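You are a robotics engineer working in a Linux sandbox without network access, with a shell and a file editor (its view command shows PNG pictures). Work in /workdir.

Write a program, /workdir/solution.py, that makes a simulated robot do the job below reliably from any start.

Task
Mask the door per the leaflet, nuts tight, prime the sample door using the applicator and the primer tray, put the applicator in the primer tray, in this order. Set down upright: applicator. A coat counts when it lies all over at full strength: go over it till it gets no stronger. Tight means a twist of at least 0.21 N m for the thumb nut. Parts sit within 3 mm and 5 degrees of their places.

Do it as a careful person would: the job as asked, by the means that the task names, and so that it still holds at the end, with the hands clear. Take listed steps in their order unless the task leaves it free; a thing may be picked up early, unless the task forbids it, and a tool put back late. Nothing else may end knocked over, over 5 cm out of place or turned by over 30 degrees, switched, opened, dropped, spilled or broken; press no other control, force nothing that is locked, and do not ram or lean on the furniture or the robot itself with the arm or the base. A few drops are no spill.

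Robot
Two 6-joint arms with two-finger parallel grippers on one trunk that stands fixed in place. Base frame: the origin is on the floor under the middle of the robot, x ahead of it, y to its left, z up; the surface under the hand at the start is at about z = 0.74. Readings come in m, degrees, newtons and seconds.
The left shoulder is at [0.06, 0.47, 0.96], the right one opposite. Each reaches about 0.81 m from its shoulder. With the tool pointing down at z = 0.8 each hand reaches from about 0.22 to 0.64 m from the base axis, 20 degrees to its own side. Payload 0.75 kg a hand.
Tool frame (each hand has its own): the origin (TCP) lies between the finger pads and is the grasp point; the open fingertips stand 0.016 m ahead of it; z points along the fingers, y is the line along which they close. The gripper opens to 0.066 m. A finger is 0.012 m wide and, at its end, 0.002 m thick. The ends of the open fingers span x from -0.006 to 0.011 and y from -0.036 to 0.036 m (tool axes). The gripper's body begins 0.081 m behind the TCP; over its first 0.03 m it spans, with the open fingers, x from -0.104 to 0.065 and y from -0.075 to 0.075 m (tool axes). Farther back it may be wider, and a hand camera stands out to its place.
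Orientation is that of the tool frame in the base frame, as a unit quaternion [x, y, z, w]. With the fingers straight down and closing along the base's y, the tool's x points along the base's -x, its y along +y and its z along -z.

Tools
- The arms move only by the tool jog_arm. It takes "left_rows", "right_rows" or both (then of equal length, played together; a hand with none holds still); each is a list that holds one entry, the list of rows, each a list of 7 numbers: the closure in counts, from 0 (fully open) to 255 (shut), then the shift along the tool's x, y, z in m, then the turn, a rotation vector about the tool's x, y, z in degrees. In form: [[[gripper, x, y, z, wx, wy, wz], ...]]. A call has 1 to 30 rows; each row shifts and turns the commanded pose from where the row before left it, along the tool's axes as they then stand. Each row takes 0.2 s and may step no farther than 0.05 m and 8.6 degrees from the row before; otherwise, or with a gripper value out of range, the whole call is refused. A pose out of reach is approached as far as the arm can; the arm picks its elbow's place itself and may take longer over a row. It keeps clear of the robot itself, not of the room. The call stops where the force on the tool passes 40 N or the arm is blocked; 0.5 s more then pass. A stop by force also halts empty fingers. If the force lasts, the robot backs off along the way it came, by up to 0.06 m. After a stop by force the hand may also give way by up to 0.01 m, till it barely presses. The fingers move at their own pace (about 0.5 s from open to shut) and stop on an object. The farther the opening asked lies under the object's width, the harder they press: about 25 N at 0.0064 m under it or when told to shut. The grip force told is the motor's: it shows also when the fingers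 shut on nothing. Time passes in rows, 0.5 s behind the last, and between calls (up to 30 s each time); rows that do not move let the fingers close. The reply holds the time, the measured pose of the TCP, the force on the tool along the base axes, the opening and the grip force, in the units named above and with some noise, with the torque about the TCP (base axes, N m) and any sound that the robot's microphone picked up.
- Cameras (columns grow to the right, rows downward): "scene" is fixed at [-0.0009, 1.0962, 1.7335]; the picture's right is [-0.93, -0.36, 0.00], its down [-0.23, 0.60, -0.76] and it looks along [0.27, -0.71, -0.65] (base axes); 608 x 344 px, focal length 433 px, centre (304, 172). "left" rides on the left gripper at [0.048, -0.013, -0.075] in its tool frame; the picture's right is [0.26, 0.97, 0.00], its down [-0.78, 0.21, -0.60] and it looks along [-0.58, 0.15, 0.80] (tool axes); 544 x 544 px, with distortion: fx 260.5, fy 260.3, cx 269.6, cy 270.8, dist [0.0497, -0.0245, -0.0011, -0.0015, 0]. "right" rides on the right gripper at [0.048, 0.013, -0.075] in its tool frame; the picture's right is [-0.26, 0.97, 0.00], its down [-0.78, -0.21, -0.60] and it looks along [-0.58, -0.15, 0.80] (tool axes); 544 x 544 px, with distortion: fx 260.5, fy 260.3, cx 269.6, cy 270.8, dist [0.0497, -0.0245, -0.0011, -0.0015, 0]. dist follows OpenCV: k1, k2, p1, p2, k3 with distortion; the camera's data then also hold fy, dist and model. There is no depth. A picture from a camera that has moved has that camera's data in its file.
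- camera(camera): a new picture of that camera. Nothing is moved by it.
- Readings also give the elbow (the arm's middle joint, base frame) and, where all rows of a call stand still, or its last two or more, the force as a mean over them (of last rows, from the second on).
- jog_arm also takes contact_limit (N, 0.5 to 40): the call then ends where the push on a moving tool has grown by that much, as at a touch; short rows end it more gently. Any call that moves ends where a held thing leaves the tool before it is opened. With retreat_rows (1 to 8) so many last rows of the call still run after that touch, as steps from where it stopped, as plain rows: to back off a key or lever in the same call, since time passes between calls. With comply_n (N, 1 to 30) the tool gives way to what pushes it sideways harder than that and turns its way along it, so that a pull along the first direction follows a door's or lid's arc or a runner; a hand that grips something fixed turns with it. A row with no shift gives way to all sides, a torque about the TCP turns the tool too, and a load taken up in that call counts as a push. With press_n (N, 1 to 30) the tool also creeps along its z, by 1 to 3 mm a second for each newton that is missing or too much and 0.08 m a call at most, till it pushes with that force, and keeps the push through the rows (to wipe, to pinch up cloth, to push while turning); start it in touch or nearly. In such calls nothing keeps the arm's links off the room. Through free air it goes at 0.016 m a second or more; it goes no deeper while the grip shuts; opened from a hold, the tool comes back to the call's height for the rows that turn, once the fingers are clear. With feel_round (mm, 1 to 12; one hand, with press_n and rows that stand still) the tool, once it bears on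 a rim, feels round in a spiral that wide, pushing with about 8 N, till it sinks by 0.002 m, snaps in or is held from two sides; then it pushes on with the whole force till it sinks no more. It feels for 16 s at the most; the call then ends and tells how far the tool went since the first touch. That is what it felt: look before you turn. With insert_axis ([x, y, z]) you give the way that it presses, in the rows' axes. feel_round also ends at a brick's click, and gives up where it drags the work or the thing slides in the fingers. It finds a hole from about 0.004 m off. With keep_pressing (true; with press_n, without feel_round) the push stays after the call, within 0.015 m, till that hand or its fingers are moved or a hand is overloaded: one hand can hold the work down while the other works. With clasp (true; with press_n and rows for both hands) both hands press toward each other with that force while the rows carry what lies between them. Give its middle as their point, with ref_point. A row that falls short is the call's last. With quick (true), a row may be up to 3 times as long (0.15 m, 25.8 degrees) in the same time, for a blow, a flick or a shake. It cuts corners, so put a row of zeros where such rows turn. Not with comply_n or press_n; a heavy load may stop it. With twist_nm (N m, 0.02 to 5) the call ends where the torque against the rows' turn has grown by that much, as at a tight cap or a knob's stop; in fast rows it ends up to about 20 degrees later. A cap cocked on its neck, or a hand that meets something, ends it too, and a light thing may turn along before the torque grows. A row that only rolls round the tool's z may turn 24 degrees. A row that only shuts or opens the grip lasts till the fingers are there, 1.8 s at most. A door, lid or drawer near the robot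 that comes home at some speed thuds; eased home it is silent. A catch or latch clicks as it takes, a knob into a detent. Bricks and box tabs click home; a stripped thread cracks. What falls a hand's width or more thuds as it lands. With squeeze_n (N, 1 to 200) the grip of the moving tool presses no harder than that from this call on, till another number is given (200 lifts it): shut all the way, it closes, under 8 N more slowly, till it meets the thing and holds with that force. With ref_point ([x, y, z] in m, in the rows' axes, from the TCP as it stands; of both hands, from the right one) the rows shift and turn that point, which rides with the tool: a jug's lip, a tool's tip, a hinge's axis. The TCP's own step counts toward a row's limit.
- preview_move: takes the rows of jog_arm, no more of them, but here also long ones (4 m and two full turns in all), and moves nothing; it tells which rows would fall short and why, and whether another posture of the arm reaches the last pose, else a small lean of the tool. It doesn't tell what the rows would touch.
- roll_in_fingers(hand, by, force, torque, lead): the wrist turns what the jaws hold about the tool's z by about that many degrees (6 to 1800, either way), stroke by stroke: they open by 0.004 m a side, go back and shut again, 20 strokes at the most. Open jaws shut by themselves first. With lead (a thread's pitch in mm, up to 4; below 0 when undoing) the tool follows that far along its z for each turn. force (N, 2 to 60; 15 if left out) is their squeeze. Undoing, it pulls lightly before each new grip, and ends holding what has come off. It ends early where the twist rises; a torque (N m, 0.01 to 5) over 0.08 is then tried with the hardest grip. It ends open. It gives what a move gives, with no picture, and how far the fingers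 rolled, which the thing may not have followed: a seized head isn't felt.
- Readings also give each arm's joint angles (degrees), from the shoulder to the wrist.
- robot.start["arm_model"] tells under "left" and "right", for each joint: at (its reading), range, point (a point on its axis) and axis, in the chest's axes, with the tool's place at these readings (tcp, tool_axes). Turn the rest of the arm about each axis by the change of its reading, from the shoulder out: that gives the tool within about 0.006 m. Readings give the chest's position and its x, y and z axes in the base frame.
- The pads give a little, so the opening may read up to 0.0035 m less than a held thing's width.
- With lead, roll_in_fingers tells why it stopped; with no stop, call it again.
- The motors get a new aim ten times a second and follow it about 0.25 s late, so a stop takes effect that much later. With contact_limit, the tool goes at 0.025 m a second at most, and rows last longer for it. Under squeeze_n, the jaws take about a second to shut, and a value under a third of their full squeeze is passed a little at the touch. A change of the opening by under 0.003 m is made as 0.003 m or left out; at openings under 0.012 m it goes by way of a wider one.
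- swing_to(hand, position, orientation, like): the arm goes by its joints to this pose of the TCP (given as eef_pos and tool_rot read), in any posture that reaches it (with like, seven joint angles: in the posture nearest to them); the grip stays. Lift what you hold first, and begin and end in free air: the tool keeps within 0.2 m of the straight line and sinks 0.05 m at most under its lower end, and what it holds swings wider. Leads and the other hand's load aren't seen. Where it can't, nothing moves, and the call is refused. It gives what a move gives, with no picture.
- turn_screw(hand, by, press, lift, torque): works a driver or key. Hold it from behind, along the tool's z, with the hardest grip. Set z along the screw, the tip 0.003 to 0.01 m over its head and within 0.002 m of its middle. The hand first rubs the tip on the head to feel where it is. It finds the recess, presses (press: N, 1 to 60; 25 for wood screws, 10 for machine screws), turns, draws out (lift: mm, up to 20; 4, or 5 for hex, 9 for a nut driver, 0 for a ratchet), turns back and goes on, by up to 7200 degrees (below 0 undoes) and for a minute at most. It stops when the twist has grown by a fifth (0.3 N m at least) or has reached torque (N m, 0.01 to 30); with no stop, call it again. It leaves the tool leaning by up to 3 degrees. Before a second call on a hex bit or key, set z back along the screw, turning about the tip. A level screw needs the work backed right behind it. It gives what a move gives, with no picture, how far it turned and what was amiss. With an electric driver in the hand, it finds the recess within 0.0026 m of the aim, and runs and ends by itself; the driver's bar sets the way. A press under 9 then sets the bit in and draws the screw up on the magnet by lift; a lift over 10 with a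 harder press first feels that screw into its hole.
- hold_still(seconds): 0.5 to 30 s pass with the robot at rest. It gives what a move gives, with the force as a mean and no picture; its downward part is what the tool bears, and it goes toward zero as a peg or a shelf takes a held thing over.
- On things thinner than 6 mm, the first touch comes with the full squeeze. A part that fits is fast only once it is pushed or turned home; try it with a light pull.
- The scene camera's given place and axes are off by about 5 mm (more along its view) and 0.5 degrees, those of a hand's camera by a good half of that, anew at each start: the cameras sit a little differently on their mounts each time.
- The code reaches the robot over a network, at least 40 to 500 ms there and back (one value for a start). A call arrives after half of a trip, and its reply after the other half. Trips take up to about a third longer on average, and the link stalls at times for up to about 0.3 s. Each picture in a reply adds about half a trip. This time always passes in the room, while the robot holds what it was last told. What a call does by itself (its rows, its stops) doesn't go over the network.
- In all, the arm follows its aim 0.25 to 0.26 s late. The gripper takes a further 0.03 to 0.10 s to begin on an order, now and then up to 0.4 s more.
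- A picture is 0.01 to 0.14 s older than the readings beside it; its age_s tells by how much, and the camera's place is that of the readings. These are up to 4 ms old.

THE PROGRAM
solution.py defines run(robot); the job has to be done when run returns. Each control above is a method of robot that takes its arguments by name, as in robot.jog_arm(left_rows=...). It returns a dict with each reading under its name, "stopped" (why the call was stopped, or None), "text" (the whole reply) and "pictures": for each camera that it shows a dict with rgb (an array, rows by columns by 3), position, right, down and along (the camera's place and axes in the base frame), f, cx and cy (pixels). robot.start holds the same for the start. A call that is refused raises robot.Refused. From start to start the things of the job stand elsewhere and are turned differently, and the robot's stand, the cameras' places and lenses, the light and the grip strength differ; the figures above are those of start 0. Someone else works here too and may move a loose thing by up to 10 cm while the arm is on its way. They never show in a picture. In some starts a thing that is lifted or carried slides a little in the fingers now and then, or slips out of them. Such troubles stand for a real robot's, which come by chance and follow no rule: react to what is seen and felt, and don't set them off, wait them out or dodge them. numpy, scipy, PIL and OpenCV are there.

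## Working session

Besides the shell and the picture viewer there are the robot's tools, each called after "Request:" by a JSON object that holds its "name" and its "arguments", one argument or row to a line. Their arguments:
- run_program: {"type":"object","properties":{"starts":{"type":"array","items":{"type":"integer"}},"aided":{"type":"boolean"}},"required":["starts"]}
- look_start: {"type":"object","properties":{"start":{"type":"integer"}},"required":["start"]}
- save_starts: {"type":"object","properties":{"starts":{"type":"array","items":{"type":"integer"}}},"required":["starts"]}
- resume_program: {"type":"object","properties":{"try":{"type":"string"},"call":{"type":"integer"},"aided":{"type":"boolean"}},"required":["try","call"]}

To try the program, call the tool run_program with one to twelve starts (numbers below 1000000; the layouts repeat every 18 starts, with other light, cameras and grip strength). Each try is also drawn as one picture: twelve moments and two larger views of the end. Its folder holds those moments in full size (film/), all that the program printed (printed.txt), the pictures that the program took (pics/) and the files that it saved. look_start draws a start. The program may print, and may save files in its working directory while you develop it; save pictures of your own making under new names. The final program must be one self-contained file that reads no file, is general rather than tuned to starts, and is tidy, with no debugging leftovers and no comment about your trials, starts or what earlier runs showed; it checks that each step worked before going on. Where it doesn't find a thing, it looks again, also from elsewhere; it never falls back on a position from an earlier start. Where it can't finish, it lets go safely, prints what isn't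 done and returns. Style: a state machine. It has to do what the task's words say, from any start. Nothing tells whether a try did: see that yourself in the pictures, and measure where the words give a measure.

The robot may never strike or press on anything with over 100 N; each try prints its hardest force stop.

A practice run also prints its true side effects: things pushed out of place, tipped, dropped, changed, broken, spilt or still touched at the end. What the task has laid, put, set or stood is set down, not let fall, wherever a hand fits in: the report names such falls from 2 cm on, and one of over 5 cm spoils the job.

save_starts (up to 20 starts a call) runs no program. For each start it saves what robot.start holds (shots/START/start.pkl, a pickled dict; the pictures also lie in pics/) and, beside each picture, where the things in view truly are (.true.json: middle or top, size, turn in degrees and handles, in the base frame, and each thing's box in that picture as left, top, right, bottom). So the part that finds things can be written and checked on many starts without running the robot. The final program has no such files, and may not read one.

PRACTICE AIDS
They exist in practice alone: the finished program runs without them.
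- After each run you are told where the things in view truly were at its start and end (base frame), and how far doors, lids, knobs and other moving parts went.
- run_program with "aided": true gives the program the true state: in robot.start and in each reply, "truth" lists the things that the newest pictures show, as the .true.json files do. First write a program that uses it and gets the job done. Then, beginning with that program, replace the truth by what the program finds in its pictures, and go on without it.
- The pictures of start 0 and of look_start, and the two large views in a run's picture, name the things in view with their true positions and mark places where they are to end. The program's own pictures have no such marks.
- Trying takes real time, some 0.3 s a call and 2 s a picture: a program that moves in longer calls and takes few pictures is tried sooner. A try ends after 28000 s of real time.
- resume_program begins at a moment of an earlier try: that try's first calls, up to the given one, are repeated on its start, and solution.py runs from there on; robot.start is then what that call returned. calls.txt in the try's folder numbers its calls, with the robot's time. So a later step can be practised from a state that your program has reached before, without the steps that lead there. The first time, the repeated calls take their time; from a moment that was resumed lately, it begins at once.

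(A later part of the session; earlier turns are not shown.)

```bash
cd /workdir; for s in 15 0; do echo "#### $s"; cat runs/024_start$s/out.txt | grep -v "  check\|  miss " | sed 's/(the readings are from after the stop).*//; s/the force on the tool passed its limit at//; s/ -1.00 / /' | cut -c1-170; done
```

```text
#### 15
   0 == CALIBRATE real 0 cpu 1 sim 0
  63 == SURVEY real 88 cpu 16 sim 117
  63 stock missing [] side  61 452 -1 21 | side  -28 283 0 -2 | end s 29 -282 0 91 | end s 6 197 0 0 | appli -75 -487 0 93 | prime 158 -306 -1 169 | thumb -51 -275 0 0 | 
  63 == MOUNT real 96 cpu 23 sim 117
  63 take end shield left lean -7 head 0 at [  6.67 197.82  -0.12] 1
  71   hold [-0.36  0.62  0.34  0.04 -0.03 -0.11] True 58 1.00 w 0.013 at [  8.37 198.37  28.62]
  74   hold [ 0.09 -0.02  0.02  0.03 -0.03  0.01] True 58 1.00 w 0.013 at [ -0.64 100.4   51.23]
  78   unsettled [ 0.12  0.5   0.26 -0.38 -0.35  0.04]
  80   hold [ 0.37 -0.03 -0.07  0.05 -0.05  0.05] True 58 1.00 w 0.013 at [  0.1  101.    40.65]
  82   hold [ 0.18  0.09 -0.   -0.01  0.51  0.  ] True 57 0.84 w 0.013 at [ 0.19 99.64 30.57]
  82   release at [ 0.19 99.64 30.57]
  86   sits True [-0.31 -0.24  0.72 -0.31 -0.37  0.25] 146 0.93 -1.00
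  86 == MOUNT real 131 cpu 24 sim 175
  86 take end shield right lean -7 head 0 at [  29.74 -282.9    -0.21] 92
  94   hold [ 0.09  1.28 -0.44 -0.04  0.13  0.03] True 57 0.97 w 0.013 at [  26.05 -283.34   28.3 ]
  97   hold [ 0.01  0.01 -0.12 -0.   -0.28  0.04] True 56 0.97 w 0.013 at [  -0.   -100.08   49.74]
  99   hold [-0.   -0.01  0.02 -0.    0.    0.01] True 56 0.98 w 0.013 at [  -1.54 -100.89   39.41]
 101   hold [ 0.   -0.01 -0.   -0.02 -0.28  0.14] True 56 0.89 w 0.013 at [  -0.06 -100.89   30.56]
 101   release at [  -0.06 -100.89   30.56]
 105   sits True [0.81 0.24 0.25 0.82 0.39 1.21] 143 0.92 -1.00
 105 == MOUNT real 163 cpu 25 sim 221
 105 take side shield left lean 7 head 0 at [ 61.27 452.53  -1.45] 21
 113   hold [ 0.65  0.76  0.06 -0.02 -0.07  0.05] True 53 0.91 w 0.013 at [ 59.03 452.58  26.48]
 116   hold [-0.04 -0.01 -0.25 -0.01 -0.16  0.06] True 43 0.74 w 0.013 at [80.62  0.28 51.44]
 121   hold [-0.09  0.06  0.06 -0.25  0.1   0.05] True 47 0.80 w 0.013 at [83.98 -0.51 41.61]
 123   hold [ 0.15 -0.03  0.24 -0.54 -0.21  0.11] True 45 0.78 w 0.013 at [84.38 -1.68 30.61]
 123   release at [84.38 -1.68 30.61]
 127   sits True [ 0.79 -0.12  1.53  0.58 -0.11  1.88  0.38 -0.11  2.23] 110 0.66 -1.00
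 127 == MOUNT real 198 cpu 26 sim 279
 127 take side shield left lean -14 head 0 at [-28.26 283.73  -0.36] -2
 135   hold [ 0.27  1.77 -0.03 -0.03  0.03  0.28] True 60 0.94 w 0.013 at [-29.7  286.46  29.4 ]
 138   hold [-0.29  0.04 -0.25  0.02  0.13 -0.34] True 59 0.92 w 0.013 at [-84.29   0.29  53.33]
 140   hold [-0.2   0.03  0.02  0.11  0.06 -0.02] True 61 0.97 w 0.013 at [-85.96   0.99  44.14]
 142   hold [ 0.5   0.02  0.06 -0.29  0.04  0.05] True 59 0.94 w 0.013 at [-84.49  -1.05  30.95]
 142   release at [-84.49  -1.05  30.95]
 146   sits True [ 0.67 -0.65  2.3   0.79 -0.65  2.01  0.91 -0.65  1.73] 160 0.93 -1.00
 146 == MOUNT real 234 cpu 28 sim 327
 146 take thumb nut right lean 42 head 0 at [ -51.02 -275.     -0.16] -40
 156   hold [-0.82  1.31 -0.36 -0.04  0.37  0.01] True 33 0.89 w 0.026 at [ -50.77 -277.43   27.37]
 159   hold [ 0.21  0.06 -0.08 -0.13  0.06  0.1 ] True 32 0.86 w 0.026 at [109.74  -1.71  53.12]
 161 STOP stopped in row 17 (right hand):  40 N 
 162   hold [ 0.18 -0.02 -0.14  0.1   0.74 -0.11] True 33 0.89 w 0.026 at [108.83  -0.89  45.64]
 164   hold [-0.14  0.01  0.28 -0.08  0.15  0.06] True 33 0.89 w 0.026 at [110.95   5.34  61.58]
 166   hold [-0.01  0.04 -0.03 -0.07 -0.2   0.06] True 33 0.89 w 0.026 at [113.47   8.58  67.46]
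 170   unsettled [-0.58 -0.08 -1.17  0.13  0.57 -0.07]
 171 STOP stopped in row 9 (right hand):  40 N 
 172   hold [ 0.12  0.05  0.03 -0.03  0.62  0.01] True 33 0.89 w 0.026 at [109.14  -0.78  45.48]
 174   hold [-0.02 -0.01  0.11 -0.05  0.28  0.02] True 33 0.89 w 0.026 at [110.78   3.5   59.88]
 176   hold [ 0.    0.03 -0.01 -0.01 -0.02 -0.  ] True 33 0.89 w 0.026 at [111.18   5.73  62.15]
 179 STOP stopped in row 10 (right hand):  40 N 
 180   hold [ 0.3   0.03 -0.3   0.01  0.7  -0.02] True 32 0.86 w 0.026 at [109.11  -0.96  45.16]
 182   hold [-0.12 -0.02  0.23 -0.03  0.18  0.02] True 34 0.92 w 0.026 at [110.07   5.36  59.1 ]
 184   hold [-0.02  0.02  0.02 -0.02 -0.01  0.03] True 34 0.92 w 0.026 at [110.97   6.8   61.25]
 187 STOP stopped in row 19 (right hand):  40 N 
 188   hold [-0.57 -0.03  0.75 -0.02 -2.07  0.01] True 32 0.86 w 0.026 at [109.42  -0.74  47.06]
 190   hold [-0.2   0.06  0.24 -0.06 -0.6   0.08] True 33 0.89 w 0.026 at [110.27   4.44  60.28]
 192   hold [ 0.02 -0.05  0.01  0.04  0.13 -0.03] True 33 0.89 w 0.026 at [111.66   5.93  62.83]
 192 !! mount: the far thumb nut does not go onto its posts
 192 == RECOVER real 331 cpu 31 sim 426
 194   hold [ 0.02 -0.02 -0.07  0.04 -0.09 -0.05] True 32 0.86 w 0.026 at [113.99  11.26 114.14]
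 197   hold [ 0.17  0.   -0.06 -0.04  0.03  0.03] True 31 0.84 w 0.026 at [ -50.7  -209.57   14.98]
 197 set_down [ -50. -210.    0.] -20
 198   release at [ -47.84 -208.28    0.56]
 201 == SURVEY real 352 cpu 32 sim 446
 222 stock missing [] appli -75 -487 0 93 | prime 158 -306 -1 169 | thumb -48 -206 0 -20 | thumb -74 -344 0 0
 222 == MOUNT real 383 cpu 34 sim 476
 222 take thumb nut left lean 28 head 0 at [ -48.44 -206.5     0.42] -60
 231   hold [-1.82  1.68  1.57 -0.21  0.46  0.08] True 31 0.86 w 0.027 at [ -46.43 -208.55   30.45]
 234   hold [ 0.15 -0.03 -0.11  0.02 -0.14 -0.05] True 31 0.89 w 0.027 at [108.85  -1.84  55.05]
 238   unsettled [-0.19  0.76 -0.68  0.08  0.03  0.27]
 240   hold [ 0.48 -0.26 -1.67 -0.12 -0.93  0.07] True 31 0.91 w 0.027 at [107.47   0.48  45.86]
 242   hold [-0.07  0.01 -0.15 -0.11 -0.42  0.05] True 30 0.88 w 0.027 at [107.68  -0.44  45.62]
 242   release at [107.68  -0.44  45.62]
 246   sits True [ 1.34 -0.13 -0.25] 46 0.96 -1.00
 246 == MOUNT real 426 cpu 36 sim 532
 246 take thumb nut right lean -21 head 0 at [ -74.92 -344.94    0.04] 40
 255   hold [ 0.01  0.7  -0.51  0.08 -1.08  0.05] True 16 0.62 w 0.027 at [ -77.38 -346.81   30.65]
 259   hold [-0.64  0.01  0.03 -0.01 -0.91  0.05] True 12 0.46 w 0.027 at [-110.23   -1.36   53.01]
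 262   hold [ 0.08  0.03 -0.    0.02 -0.43 -0.05] True 17 0.65 w 0.027 at [-107.1     0.36   44.78]
 264   hold [ 0.    0.01  0.01 -0.01  0.03 -0.05] True 18 0.69 w 0.027 at [-107.25    0.39   45.19]
 264   release at [-107.25    0.39   45.19]
 268   sits True [-0.37  1.07  1.22] 37 0.97 -1.00
 268 == TIGHTEN real 467 cpu 38 sim 585
 268   strokes left 7 44 -126
 275   unsettled [ 0.33  0.24 -1.59  0.04 -0.16 -0.27]
 277   stroke z 44.1 38 0.90 turn 169 drift [-1.23 -1.91 -0.19] twist 0.06 w 0.026 False
 280   stroke z 43.6 39 0.89 turn 170 drift [-1.54 -3.58 -0.27] twist 0.05 w 0.026 False
 283   stroke z 43.0 37 0.90 turn 170 drift [-2.57 -2.65 -0.5 ] twist 0.01 w 0.027 False
 287   stroke z 42.4 38 0.90 turn 170 drift [-1.96 -2.4   0.21] twist 0.11 w 0.026 False
 290   stroke z 42.1 39 0.91 turn 170 drift [-1.07 -2.09 -0.55] twist -0.02 w 0.027 False
 294   stroke z 41.5 39 0.91 turn 170 drift [-1.28 -2.52 -0.34] twist 0.01 w 0.027 False
 298   stroke z 40.7 39 0.93 turn 170 drift [-1.62 -2.15 -0.3 ] twist 0.03 w 0.026 False
 301   stroke z 40.0 40 0.91 turn 169 drift [ 0.73  1.43 -0.58] twist 0.07 w 0.027 False
 305   stroke z 39.7 38 0.90 turn 170 drift [-1.97 -2.76 -0.24] twist -0.01 w 0.027 False
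 308   stroke z 38.9 39 0.89 turn 169 drift [ 0.77 -0.03 -1.91] twist 0.07 w 0.026 False
 313   stroke z 38.4 39 0.91 turn 170 drift [-0.03 -0.56 -0.61] twist 0.07 w 0.027 False
 316   stroke z 37.6 38 0.88 turn 170 drift [ 0.42  0.84 -0.43] twist 0.05 w 0.026 False
 319   stroke z 37.2 39 0.91 turn 50 drift [ 0.56  0.52 -0.17] twist -0.02 w 0.026 False
 323   stroke z 37.0 40 0.91 turn 50 drift [-0.63 -1.49 -0.51] twist -0.06 w 0.027 False
 326   stroke z 36.9 42 0.98 turn 50 drift [-0.9  -1.43 -0.36] twist -0.03 w 0.027 False
 330   unsettled [-0.24 -1.    0.03 -0.05 -0.12 -0.05]
 332   stroke z 36.4 37 0.90 turn 48 drift [ 0.06 -0.06  0.22] twist 0.30 w 0.026 False
 335   stroke z 36.4 39 0.89 turn 48 drift [-0.5  -0.28  0.24] twist 0.37 w 0.027 False
 338 STOP stopped in row 4 (left hand): the torque grew by the amount asked; the commanded pose is now the measured one [[-1.1, 1.9, -0.4]]
 338   stroke z 36.6 38 0.88 turn 3 drift [-0.29 -2.29  0.12] twist -0.38 w 0.026 True
 342 STOP stopped in row 4 (left hand): the torque grew by the amount asked; the commanded pose is now the measured one [[-16.1, 16.9, -4.7]]
 342   stroke z 36.2 38 0.86 turn 5 drift [0.97 0.34 0.2 ] twist -0.28 w 0.026 True
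 346 STOP stopped in row 4 (left hand): the torque grew by the amount asked; the commanded pose is now the measured one [[-7.9, 7.6, -2.0]]
 346   stroke z 36.5 40 0.93 turn 5 drift [ 0.85 -1.37  0.13] twist -0.34 w 0.026 True
 348 == TIGHTEN real 637 cpu 43 sim 856
 348   strokes left 0 45 -165
 355   stroke z 44.2 37 0.86 turn -151 drift [-1.71 -1.37 -0.59] twist 0.07 w 0.026 False
 359   stroke z 43.4 37 0.84 turn -150 drift [-2.3  -2.64 -0.36] twist 0.09 w 0.026 False
 363   stroke z 42.6 39 0.91 turn -150 drift [-3.19 -2.64 -0.59] twist 0.11 w 0.026 False
 367   stroke z 42.0 37 0.86 turn -150 drift [-2.19 -0.76 -0.66] twist 0.01 w 0.026 False
 371   stroke z 41.4 37 0.86 turn -150 drift [-1.34 -1.33 -0.64] twist 0.14 w 0.026 False
 376   stroke z 40.5 35 0.83 turn -149 drift [-3.36 -1.37 -0.87] twist 0.10 w 0.026 False
 381   stroke z 39.7 38 0.88 turn -151 drift [-0.18 -1.04 -0.45] twist 0.13 w 0.026 False
 385   stroke z 38.9 37 0.86 turn -150 drift [-2.21 -2.1  -0.73] twist 0.08 w 0.026 False
 389   stroke z 38.4 34 0.81 turn -150 drift [-4.09 -1.72 -0.41] twist 0.06 w 0.026 False
 392   stroke z 37.4 37 0.84 turn 144 drift [-1.52 -2.07 -0.14] twist 0.10 w 0.026 False
 395   stroke z 37.2 39 0.91 turn 50 drift [-0.76 -0.79 -0.21] twist 0.09 w 0.026 False
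 398   stroke z 36.6 37 0.86 turn 50 drift [-0.2  -0.67 -0.16] twist 0.06 w 0.026 False
 401   stroke z 37.1 40 0.93 turn 48 drift [-1.51 -1.42  0.08] twist 0.34 w 0.027 False
 404 STOP stopped in row 4 (left hand): the torque grew by the amount asked; the commanded pose is now the measured one [[4.5, -8.6, 2.8]]
 404   stroke z 36.9 39 0.89 turn 7 drift [ 0.02 -1.15 -0.  ] twist -0.32 w 0.026 True
 407 STOP stopped in row 4 (left hand): the torque grew by the amount asked; the commanded pose is now the measured one [[1.2, -2.0, 3.3]]
 407   stroke z 36.7 39 0.89 turn 15 drift [-2.17 -0.23  0.31] twist -0.30 w 0.026 True
 411 STOP stopped in row 6 (left hand): the torque grew by the amount asked; the commanded pose is now the measured one [[2.2, -2.7, 2.2]]
 411   stroke z 37.2 37 0.84 turn 17 drift [-1.04  0.39  0.59] twist -0.31 w 0.026 True
 413 == DIP real 818 cpu 48 sim 1088
 413 take applicator right lean 42 head 0 at [ -75.28 -487.67    0.61] -86
 423   hold [-0.24 -0.47  0.2   0.03  0.13  0.06] True 60 0.88 w 0.023 at [ -76.57 -489.76   32.13]
 427   hold [-0.23 -0.14  0.72  0.64 -0.71 -0.31] True 47 0.85 w 0.023 at [ 159.28 -306.38   36.74]
 434   hold [ 0.07  0.02 -0.17  0.04  0.05  0.03] True 49 0.89 w 0.023 at [ 156.2  -307.61   41.47]
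 434 == WIPE real 862 cpu 51 sim 1140
 437   hold [-0.12 -0.01  0.17  0.07 -0.25 -0.06] True 52 0.81 w 0.023 at [-0.48  0.99 43.78]
 444   hold [ 0.29  0.11 -0.29 -0.26  0.53  0.16] True 52 0.81 w 0.023 at [ 0.15 -0.68 56.81]
 447   coat
 [[0.09 0.08 0.08 0.08 0.09]
 [0.04 0.   0.   0.   0.04]
 [0.08 0.03 0.   0.02 0.07]
 [0.08 0.09 0.07 0.07 0.09]]
 447 == WIPE real 895 cpu 52 sim 1183
 450   hold [-0.17 -0.01  0.26  0.21 -0.35 -0.08] True 53 0.83 w 0.023 at [ 0.02  0.34 42.87]
 457   hold [ 0.46  0.05 -0.5  -0.22  1.08  0.15] True 50 0.75 w 0.023 at [ 1.01 -4.37 55.58]
 460   coat
 [[0.1  0.08 0.08 0.08 0.09]
 [0.07 0.03 0.01 0.02 0.07]
 [0.07 0.06 0.05 0.06 0.08]
 [0.08 0.09 0.08 0.08 0.09]]
 460 == DIP real 924 cpu 53 sim 1224
 463   hold [-0.11 -0.02  0.21  0.2  -0.3   0.05] True 41 0.76 w 0.023 at [ 157.32 -306.79   39.99]
 470   hold [ 0.03  0.06 -0.04 -0.19  0.11 -0.  ] True 46 0.75 w 0.023 at [ 154.4  -307.17   41.27]
 470 == WIPE real 937 cpu 54 sim 1240
 473   hold [-0.01 -0.02  0.02  0.01 -0.06 -0.02] True 50 0.75 w 0.023 at [-1.09  1.09 43.28]
 480   hold [ 0.09  0.02 -0.08 -0.02  0.17  0.01] True 49 0.73 w 0.023 at [ 0.19 -2.23 55.32]
 483   coat
 [[0.1  0.08 0.07 0.06 0.1 ]
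 [0.03 0.   0.   0.   0.02]
 [0.07 0.01 0.   0.   0.07]
 [0.08 0.08 0.08 0.07 0.09]]
 483 == WIPE real 969 cpu 56 sim 1283
 486   hold [-0.1   0.02  0.16  0.02 -0.2   0.03] True 50 0.78 w 0.023 at [ 2.59 -2.52 41.81]
 493   hold [ 0.19  0.05 -0.18 -0.23  0.39  0.06] True 50 0.75 w 0.023 at [-0.05 -0.29 57.65]
 498   coat
 [[0.08 0.09 0.08 0.08 0.1 ]
 [0.07 0.06 0.06 0.06 0.07]
 [0.07 0.06 0.05 0.06 0.08]
 [0.08 0.09 0.07 0.07 0.09]]
 498 == STOW real 1000 cpu 57 sim 1326
 501   hold [-0.05 -0.02  0.08  0.19 -0.07 -0.04] True 39 0.70 w 0.023 at [ 158.03 -307.41   40.3 ]
 504 set_down [ 157.58 -306.89   10.  ] 80
 505   release at [ 159.1  -305.33   11.62]
 508 == FINISH real 1013 cpu 58 sim 1344
 509 == END real 1015 cpu 58 sim 1348
#### 0
   0 == CALIBRATE real 0 cpu 1 sim 0
  63 == SURVEY real 99 cpu 16 sim 133
  63 stock missing [] side  -50 479 0 102 | side  -7 289 0 1 | end s 76 -218 0 6 | end s 48 183 0 173 | appli -160 -28 1 96 | prime -138 -264 -1 87 | thumb 27 -376 0 0 | 
  63 == MOUNT real 109 cpu 24 sim 133
  63 take end shield left lean 21 head 0 at [ 48.42 183.14  -0.12] -6
  71   hold [-0.22 -1.78 -0.31  0.2  -0.04  0.15] True 61 0.92 w 0.013 at [ 49.24 182.91  28.63]
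  74   hold [ 0.03 -0.01 -0.01  0.01 -0.02  0.03] True 60 0.92 w 0.013 at [ -0.5  100.06  51.21]
  79   hold [ 0.38 -0.09 -0.11  0.01  0.84 -0.02] True 60 0.97 w 0.013 at [  1.27 100.99  40.09]
  81   hold [ 0.08  0.02 -0.08 -0.01 -0.09 -0.06] True 60 0.86 w 0.013 at [  0.91 100.15  30.76]
  81   release at [  0.91 100.15  30.76]
  85   sits True [ 0.3   0.35  0.95  0.29 -0.11  0.29] 140 0.93 -1.00
  85 == MOUNT real 148 cpu 25 sim 192
  85 take end shield right lean 14 head 0 at [  76.39 -218.8    -0.57] 7
  95   hold [-0.07  1.24 -0.36 -0.05 -0.03  0.02] True 47 0.92 w 0.013 at [  75.51 -217.68   27.92]
  98   hold [-0.02  0.03 -0.08 -0.   -0.09 -0.01] True 45 0.96 w 0.013 at [  -0.63 -100.21   48.69]
 100   hold [ 0.01  0.03  0.06  0.   -0.01  0.03] True 46 0.94 w 0.013 at [   0.67 -100.35   39.72]
 102   hold [-0.    0.02 -0.01  0.    0.27  0.01] True 46 0.85 w 0.013 at [  1.04 -99.72  30.7 ]
 102   release at [  1.04 -99.72  30.7 ]
 106   sits True [-0.09 -0.34  1.17 -0.1   0.36  0.08] 136 0.91 -1.00
 106 == MOUNT real 181 cpu 26 sim 244
 106 take side shield left lean 42 head 0 at [ -7.79 289.36  -0.4 ] 2
 115   hold [ 0.01 -0.85 -0.39 -0.04 -0.16 -0.03] True 48 0.74 w 0.013 at [ -8.96 289.81  28.77]
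 119   hold [ 0.95 -0.06 -0.69 -0.15 -0.05  0.08] True 55 0.86 w 0.013 at [-1.    1.35 59.7 ]
 119 set_down [ 0.  0. 48.] -90
 120   release at [ 1.63 -1.18 49.07]
 123 take side shield right lean -42 head 0 at [ 3.04 -1.95 49.48] -90
 132   hold [-0.94  1.15 -0.01 -0.58  0.21 -0.49] True 86 0.97 w 0.013 at [ 0.89 -3.43 69.06]
 135   hold [ 0.08 -0.08 -0.   -0.33 -0.09 -0.29] True 86 0.96 w 0.013 at [83.19 -0.61 50.53]
 138 STOP stopped in row 25 (right hand):  40 N 
 139   hold [ 0.19  0.15 -0.19 -0.02 -0.06 -0.15] True 84 0.93 w 0.013 at [82.63 -0.96 38.67]
 140 STOP stopped in row 17 (right hand):  40 N 
 141   hold [-0.53  0.05 -0.54 -1.21 -0.38  1.12] True 87 0.97 w 0.013 at [83.89  1.55 43.44]
 142 STOP stopped in row 3 (right hand):  40 N 
 142 !! mount: the right arm was stopped: stopped in row 3 (right hand):  40 N 
 142 == RECOVER real 247 cpu 29 sim 337
 143 STOP stopped in row 3 (right hand):  40 N 
 143 !! recover: the right arm was stopped: stopped in row 3 (right hand):  40 N 
 143 == RECOVER real 248 cpu 29 sim 339
 145   hold [-0.16 -0.17  0.24  1.17 -0.92 -1.34] True 88 0.95 w 0.013 at [84.42  0.72 81.67]
 148   hold [-0.02  0.02  0.1   0.1   0.08  0.17] True 88 0.95 w 0.013 at [-3.05  0.31 59.32]
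 148 set_down [ 0.  0. 48.] -90
 149   release at [ 1.21  1.92 48.01]
 152 == SURVEY real 264 cpu 29 sim 356
 173 stock missing [] side  -50 479 0 102 | side  2 1 47 -90 | appli -162 -28 3 97 | prime -137 -262 -2 86 | thumb 28 -376 -1 0 | thumb 114 -434 0 0
 173 == MOUNT real 292 cpu 31 sim 389
 173 take side shield right lean -42 head 0 at [ 2.3   1.56 47.5 ] -90
 181   hold [-0.74  0.95 -0.17 -0.35  0.2  -0.44] True 89 0.96 w 0.013 at [ 0.08  0.22 70.95]
 184   hold [ 0.15 -0.05  0.   -0.26 -0.11 -0.27] True 87 0.94 w 0.013 at [83.39 -0.77 49.49]
 188   unsettled [ 0.13 -0.83  0.7   0.06  0.57 -0.24]
 190   hold [-0.13  0.27 -0.55 -0.13 -0.18  0.06] True 87 0.94 w 0.013 at [82.62  0.44 42.6 ]
 192   hold [ 0.25  0.18 -0.22 -0.38 -0.09 -0.72] True 87 0.95 w 0.013 at [83.57  0.01 30.13]
 192   release at [83.57  0.01 30.13]
 196   sits True [0.31 1.22 0.78 0.26 1.22 1.14 0.2  1.22 1.5 ] 158 0.86 -1.00
 196 == MOUNT real 338 cpu 32 sim 444
 196 take side shield left lean -28 head 0 at [-50.4  479.73   0.44] 103
 206   hold [-2.45  0.03 -0.31 -0.05 -0.01 -0.42] True 70 0.99 w 0.013 at [-51.65 481.58  29.34]
 209   hold [-0.22  0.07  0.   -0.07  0.07 -0.21] True 77 0.94 w 0.013 at [-84.67   0.23  53.44]
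 214   hold [ 0.53  0.27 -0.48 -0.88 -0.35 -0.35] True 77 0.95 w 0.013 at [-82.42  -0.92  50.03]
 216   hold [-0.1  -0.    0.06 -0.11 -0.01 -0.07] True 76 0.93 w 0.013 at [-83.05   0.13  50.61]
 220   unsettled [ 0.87  0.   -2.44  0.45  1.19  0.06]
 222   hold [ 0.09 -0.23  0.52  0.69 -0.02  0.05] True 78 0.97 w 0.013 at [-82.42   1.34  42.47]
 224   hold [ 0.29  0.32 -0.9  -0.69  0.42  0.18] True 72 0.91 w 0.013 at [-82.4    1.28  30.57]
 224   release at [-82.4    1.28  30.57]
 228   sits True [ 0.68 -0.5   1.28  0.86 -0.5   1.13  1.03 -0.5   0.98] 179 0.89 -1.00
 228 == MOUNT real 414 cpu 34 sim 526
 228 take thumb nut right lean 42 head 0 at [  28.61 -376.67   -1.05] -60
 237   hold [-0.58  0.22 -0.06 -0.03  0.9   0.06] True 32 0.86 w 0.026 at [  26.03 -379.67   29.74]
 241   hold [ 0.33  0.03 -0.23  0.01  0.2  -0.02] True 32 0.86 w 0.026 at [108.71  -0.87  55.94]
 244 STOP stopped in row 17 (right hand):  40 N 
 245   hold [ 0.19  0.13  0.08 -0.17  1.28  0.21] True 33 0.89 w 0.026 at [108.41   0.99  45.25]
 247   hold [-0.03  0.01  0.04 -0.06  0.09  0.1 ] True 34 0.92 w 0.026 at [110.83   3.3   59.09]
 249   hold [-0.   -0.02  0.07  0.03  0.2   0.  ] True 34 0.92 w 0.026 at [112.2    4.94  62.47]
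 252 STOP stopped in row 17 (right hand):  40 N 
 253   hold [ 0.29  0.02  0.18 -0.01  1.39  0.04] True 34 0.92 w 0.026 at [108.3    0.8   45.29]
 255   hold [-0.04  0.    0.05  0.01 -0.1   0.03] True 34 0.92 w 0.026 at [111.72   3.69  60.59]
 257   hold [ 0.    0.03 -0.01 -0.03 -0.02  0.07] True 35 0.95 w 0.026 at [113.1    5.74  63.05]
 261 STOP stopped in row 17 (right hand):  40 N 
 262   hold [ 0.5   0.05 -0.04 -0.12  2.34  0.14] True 34 0.92 w 0.026 at [108.51   1.01  45.42]
 263 STOP stopped in row 7 (right hand):  40 N 
 264   hold [-0.15  0.02  0.24  0.02 -0.92 -0.01] True 35 0.95 w 0.026 at [108.45   0.96  45.25]
 264   release at [108.45   0.96  45.25]
 268   sits True [ 1.99  1.03 -0.67] 46 0.94 -1.00
 268 == MOUNT real 491 cpu 37 sim 616
 268 take thumb nut right lean 14 head 0 at [ 114.54 -434.51   -0.63] -20
 275   hold [-0.68 -0.47  0.24 -0.05  0.9   0.07] True 30 0.91 w 0.026 at [ 111.97 -435.12   28.6 ]
 278   hold [-0.09  0.04  0.21 -0.24 -0.1   0.09] True 30 0.91 w 0.026 at [-108.53   -0.08   54.31]
 280   hold [ 0.25  0.11  0.06 -0.1   1.01  0.07] True 30 0.91 w 0.026 at [-107.66    1.03   43.78]
 282   hold [ 0.02  0.01 -0.03 -0.02 -0.05  0.05] True 30 0.91 w 0.026 at [-107.86    0.92   43.9 ]
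 282   release at [-107.86    0.92   43.9 ]
 286   sits True [ 0.43  0.72 -0.69] 43 0.98 -1.00
 286 == TIGHTEN real 524 cpu 38 sim 661
 286   strokes right 42 65 15
 291   stroke z 44.6 40 0.78 turn 50 drift [ 1.48 -0.68  0.43] twist -0.11 w 0.026 False
 295   stroke z 44.6 40 0.77 turn 49 drift [-0.82  1.19  0.61] twist -0.13 w 0.027 False
 298   stroke z 44.4 42 0.81 turn 49 drift [-0.59  0.57 -0.32] twist -0.17 w 0.026 False
 301   stroke z 44.3 41 0.79 turn 50 drift [ 0.62 -1.06 -0.37] twist -0.16 w 0.026 False
 304   stroke z 43.7 41 0.79 turn 50 drift [-0.08  0.12 -0.32] twist -0.25 w 0.027 False
 308   stroke z 43.8 40 0.77 turn 49 drift [-1.52  1.1  -0.03] twist -0.24 w 0.027 False
 311   stroke z 43.6 43 0.83 turn 49 drift [-0.89  0.38 -0.49] twist -0.19 w 0.026 False
 314   stroke z 43.3 40 0.77 turn 49 drift [-1.63  1.36 -0.26] twist -0.13 w 0.027 False
 318   stroke z 43.2 44 0.85 turn 50 drift [-0.98  1.06 -0.4 ] twist -0.21 w 0.027 False
 321   stroke z 43.1 41 0.79 turn 50 drift [ 0.41 -0.15  0.18] twist -0.15 w 0.026 False
 324   stroke z 42.8 41 0.79 turn 50 drift [-0.18  0.54 -0.08] twist -0.16 w 0.027 False
 327   stroke z 42.7 42 0.81 turn 49 drift [-0.46  0.18 -0.2 ] twist -0.14 w 0.027 False
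 332   stroke z 42.6 42 0.81 turn 50 drift [-0.45 -0.16 -0.12] twist -0.33 w 0.026 False
 335   stroke z 42.2 45 0.87 turn 50 drift [ 0.86 -0.46  0.16] twist -0.17 w 0.027 False
 338   stroke z 42.1 46 0.88 turn 49 drift [ 0.59 -0.38  0.21] twist -0.17 w 0.027 False
 341   stroke z 41.9 41 0.79 turn 49 drift [ 0.64 -0.2   0.1 ] twist -0.15 w 0.026 False
 344   stroke z 41.8 43 0.83 turn 50 drift [0.32 0.27 0.14] twist -0.22 w 0.027 False
 347   stroke z 41.7 45 0.87 turn 49 drift [ 0.67 -0.51 -0.06] twist -0.11 w 0.027 False
 350   stroke z 41.4 45 0.87 turn 50 drift [ 0.29 -0.05 -0.4 ] twist -0.14 w 0.026 False
 353   stroke z 41.3 45 0.87 turn 50 drift [ 0.19 -0.63 -0.53] twist -0.15 w 0.026 False
 356   stroke z 40.9 43 0.83 turn 50 drift [-0.08 -0.18 -0.27] twist -0.17 w 0.027 False
 359   stroke z 40.9 43 0.83 turn 50 drift [ 0.37 -0.42  0.08] twist -0.18 w 0.026 False
 362   stroke z 40.7 44 0.85 turn 50 drift [0.19 0.17 0.04] twist -0.16 w 0.026 False
 365   stroke z 40.6 42 0.81 turn 50 drift [ 0.48 -0.44  0.27] twist -0.16 w 0.027 False
 368   stroke z 40.5 46 0.88 turn 50 drift [-0.24 -0.08  0.14] twist -0.12 w 0.027 False
 371   stroke z 40.1 44 0.85 turn 49 drift [ 0.52 -0.8   0.22] twist -0.14 w 0.026 False
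 374   stroke z 39.9 45 0.87 turn 50 drift [ 0.39 -0.21 -0.47] twist -0.13 w 0.027 False
 377   stroke z 39.8 44 0.85 turn 49 drift [ 0.33 -1.24 -0.27] twist -0.16 w 0.026 False
 380   stroke z 39.6 44 0.85 turn 50 drift [ 0.33 -0.69 -0.08] twist -0.12 w 0.026 False
 385   stroke z 39.3 44 0.85 turn 50 drift [ 0.21 -0.31 -0.52] twist -0.18 w 0.027 False
 388   stroke z 39.2 45 0.87 turn 50 drift [-0.09  0.01  0.19] twist -0.26 w 0.026 False
 391   stroke z 39.1 45 0.87 turn 50 drift [0.53 0.13 0.21] twist -0.16 w 0.026 False
 394   stroke z 38.8 45 0.87 turn 50 drift [-0.39  0.33 -0.02] twist -0.22 w 0.027 False
 397   stroke z 38.8 45 0.87 turn 50 drift [ 0.22 -0.19 -0.1 ] twist -0.22 w 0.027 False
 402   stroke z 38.6 43 0.83 turn 51 drift [-0.23  0.41 -0.01] twist -0.16 w 0.026 False
 405   stroke z 38.3 44 0.86 turn 50 drift [ 1.06 -0.95 -0.05] twist -0.19 w 0.027 False
 408   stroke z 38.2 44 0.86 turn 50 drift [ 1.05 -0.93 -0.04] twist -0.19 w 0.027 False
 411   stroke z 38.0 43 0.83 turn 49 drift [0.17 0.31 0.04] twist -0.11 w 0.026 False
 415   stroke z 37.8 45 0.87 turn 49 drift [-0.25  0.21  0.21] twist -0.27 w 0.027 False
 420   stroke z 37.6 44 0.85 turn 50 drift [ 0.15  0.03 -0.09] twist -0.30 w 0.026 False
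 423   stroke z 37.6 45 0.87 turn 49 drift [-0.39 -0.51 -0.34] twist -0.21 w 0.026 False
 426   stroke z 37.3 44 0.85 turn 49 drift [ 0.11  0.16 -0.36] twist -0.21 w 0.027 False
 429   stroke z 37.3 43 0.83 turn 49 drift [0.25 0.35 0.21] twist -0.21 w 0.026 False
 432   stroke z 37.1 44 0.85 turn 49 drift [ 0.68 -0.49 -0.09] twist 0.26 w 0.027 False
 435 STOP stopped in row 4 (right hand): the torque grew by the amount asked; the commanded pose is now the measured one [[-16.0, -9.8, -2.3]]
 435   stroke z 37.0 46 0.88 turn 15 drift [-1.   -0.46  0.22] twist -0.00 w 0.027 True
 440 STOP stopped in row 4 (right hand): the torque grew by the amount asked; the commanded pose is now the measured one [[-18.1, -11.4, 0.0]]
 440   stroke z 37.0 44 0.85 turn 13 drift [-0.72 -0.29  0.09] twist -0.13 w 0.026 True
 444 STOP stopped in row 4 (right hand): the torque grew by the amount asked; the commanded pose is now the measured one [[-3.5, -0.7, 0.0]]
 444   stroke z 36.8 44 0.85 turn 16 drift [-0.33  1.38  0.08] twist -0.03 w 0.026 True
 446 == TIGHTEN real 812 cpu 46 sim 1047
 446   strokes right 0 159 -51
 451   stroke z 44.2 40 0.95 turn -150 drift [-0.71  0.51 -0.  ] twist 0.07 w 0.026 False
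 455   stroke z 44.0 41 0.95 turn -150 drift [-0.88 -0.78 -0.65] twist 0.08 w 0.026 False
 459   stroke z 43.2 40 0.93 turn -150 drift [-0.21 -1.2  -0.59] twist 0.06 w 0.026 False
 463   stroke z 42.4 40 0.93 turn -150 drift [-1.56 -1.05 -0.68] twist 0.03 w 0.026 False
 468   stroke z 41.7 41 0.95 turn -150 drift [-0.79 -1.06 -0.98] twist 0.03 w 0.026 False
 472   stroke z 40.9 40 0.91 turn -150 drift [-0.26 -0.11 -0.58] twist 0.05 w 0.026 False
 477   stroke z 40.4 40 0.95 turn -150 drift [-0.35  0.3  -0.45] twist 0.00 w 0.026 False
 483   stroke z 39.6 40 0.93 turn -150 drift [-1.83  0.14 -0.98] twist -0.03 w 0.026 False
 487   stroke z 38.8 40 0.93 turn -150 drift [-0.08 -0.53 -0.89] twist 0.07 w 0.026 False
 492   unsettled [ 0.26 -1.42 -0.7  -0.74  0.29 -0.22]
 494   stroke z 38.2 39 0.89 turn -151 drift [-2.07  2.86 -0.92] twist 0.08 w 0.026 False
 498   stroke z 36.7 39 0.89 turn 73 drift [-0.73  0.2  -0.11] twist 0.06 w 0.027 False
 502   stroke z 36.6 38 0.88 turn 50 drift [-1.05  0.72 -0.38] twist 0.10 w 0.027 False
 506   stroke z 37.0 39 0.91 turn 50 drift [-0.17  0.24  0.21] twist 0.02 w 0.027 False
 509   stroke z 36.2 37 0.86 turn 49 drift [-0.04  1.53 -0.2 ] twist 0.31 w 0.027 False
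 512 STOP stopped in row 5 (right hand): the torque grew by the amount asked; the commanded pose is now the measured one [[10.8, 16.1, 4.2]]
 512   stroke z 36.2 38 0.88 turn 18 drift [-0.36  1.75  1.3 ] twist -0.14 w 0.027 True
 516 STOP stopped in row 8 (right hand): the torque grew by the amount asked; the commanded pose is now the measured one [[6.7, 8.5, 0.3]]
 516   stroke z 36.2 38 0.88 turn 43 drift [-0.29 -0.58 -0.66] twist -0.15 w 0.026 True
 520 STOP stopped in row 4 (right hand): the torque grew by the amount asked; the commanded pose is now the measured one [[11.8, 15.9, 4.1]]
 520   stroke z 36.2 37 0.86 turn 17 drift [ 0.12 -0.62  0.1 ] twist -0.03 w 0.026 True
 522 == DIP real 989 cpu 53 sim 1304
 522 take applicator right lean 42 head 0 at [-162.03  -28.57    3.22] 97
 530   hold [-0.28 -0.31 -0.31  0.07  0.23  0.14] True 45 0.74 w 0.023 at [-163.01  -28.79   28.78]
 534   hold [-0.25 -0.17  0.35  0.34 -0.73 -0.09] True 40 0.65 w 0.023 at [-138.33 -262.49   36.83]
 541   hold [-0.24  0.23  0.21 -0.07 -0.49  0.36] True 40 0.63 w 0.023 at [-138.63 -266.14   42.87]
 541 == WIPE real 1023 cpu 56 sim 1350
 545   hold [ 0.13  0.15  0.11  0.06 -0.08  0.01] True 41 0.61 w 0.023 at [-0.76 -1.53 43.58]
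 552   hold [ 0.29  0.22 -0.16 -0.57  0.65  0.06] True 43 0.64 w 0.023 at [-0.33 -0.52 57.63]
 555   coat
 [[0.1  0.1  0.09 0.09 0.11]
 [0.07 0.07 0.06 0.06 0.08]
 [0.08 0.08 0.07 0.07 0.09]
 [0.09 0.1  0.09 0.09 0.1 ]]
 555 == DIP real 1063 cpu 58 sim 1402
 559   hold [ 0.05 -0.18 -0.16  0.23 -0.25  0.05] True 41 0.65 w 0.023 at [-137.64 -265.15   38.33]
 566   hold [-0.12 -0.16 -0.2   0.11  0.06 -0.1 ] True 40 0.62 w 0.023 at [-138.87 -265.78   42.93]
 566 == WIPE real 1081 cpu 59 sim 1427
 570   hold [ 0.05  0.09  0.17  0.11 -0.24 -0.04] True 41 0.61 w 0.023 at [ 0.93 -0.56 43.84]
 577   hold [ 0.19  0.17 -0.22 -0.37  0.42  0.07] True 42 0.63 w 0.023 at [-1.98  0.48 58.89]
 582   coat
 [[0.1  0.1  0.09 0.1  0.1 ]
 [0.07 0.07 0.06 0.07 0.08]
 [0.08 0.08 0.07 0.07 0.09]
 [0.1  0.1  0.09 0.09 0.1 ]]
 582 == STOW real 1118 cpu 60 sim 1483
 586   hold [ 0.15 -0.17 -0.07  0.13  0.03  0.  ] True 41 0.66 w 0.023 at [-137.13 -264.44   38.87]
 589 set_down [-137.51 -265.12   10.  ] -48
 590   release at [-134.01 -263.86   11.07]
 593 == FINISH real 1136 cpu 61 sim 1510
 594 == END real 1138 cpu 61 sim 1517
```

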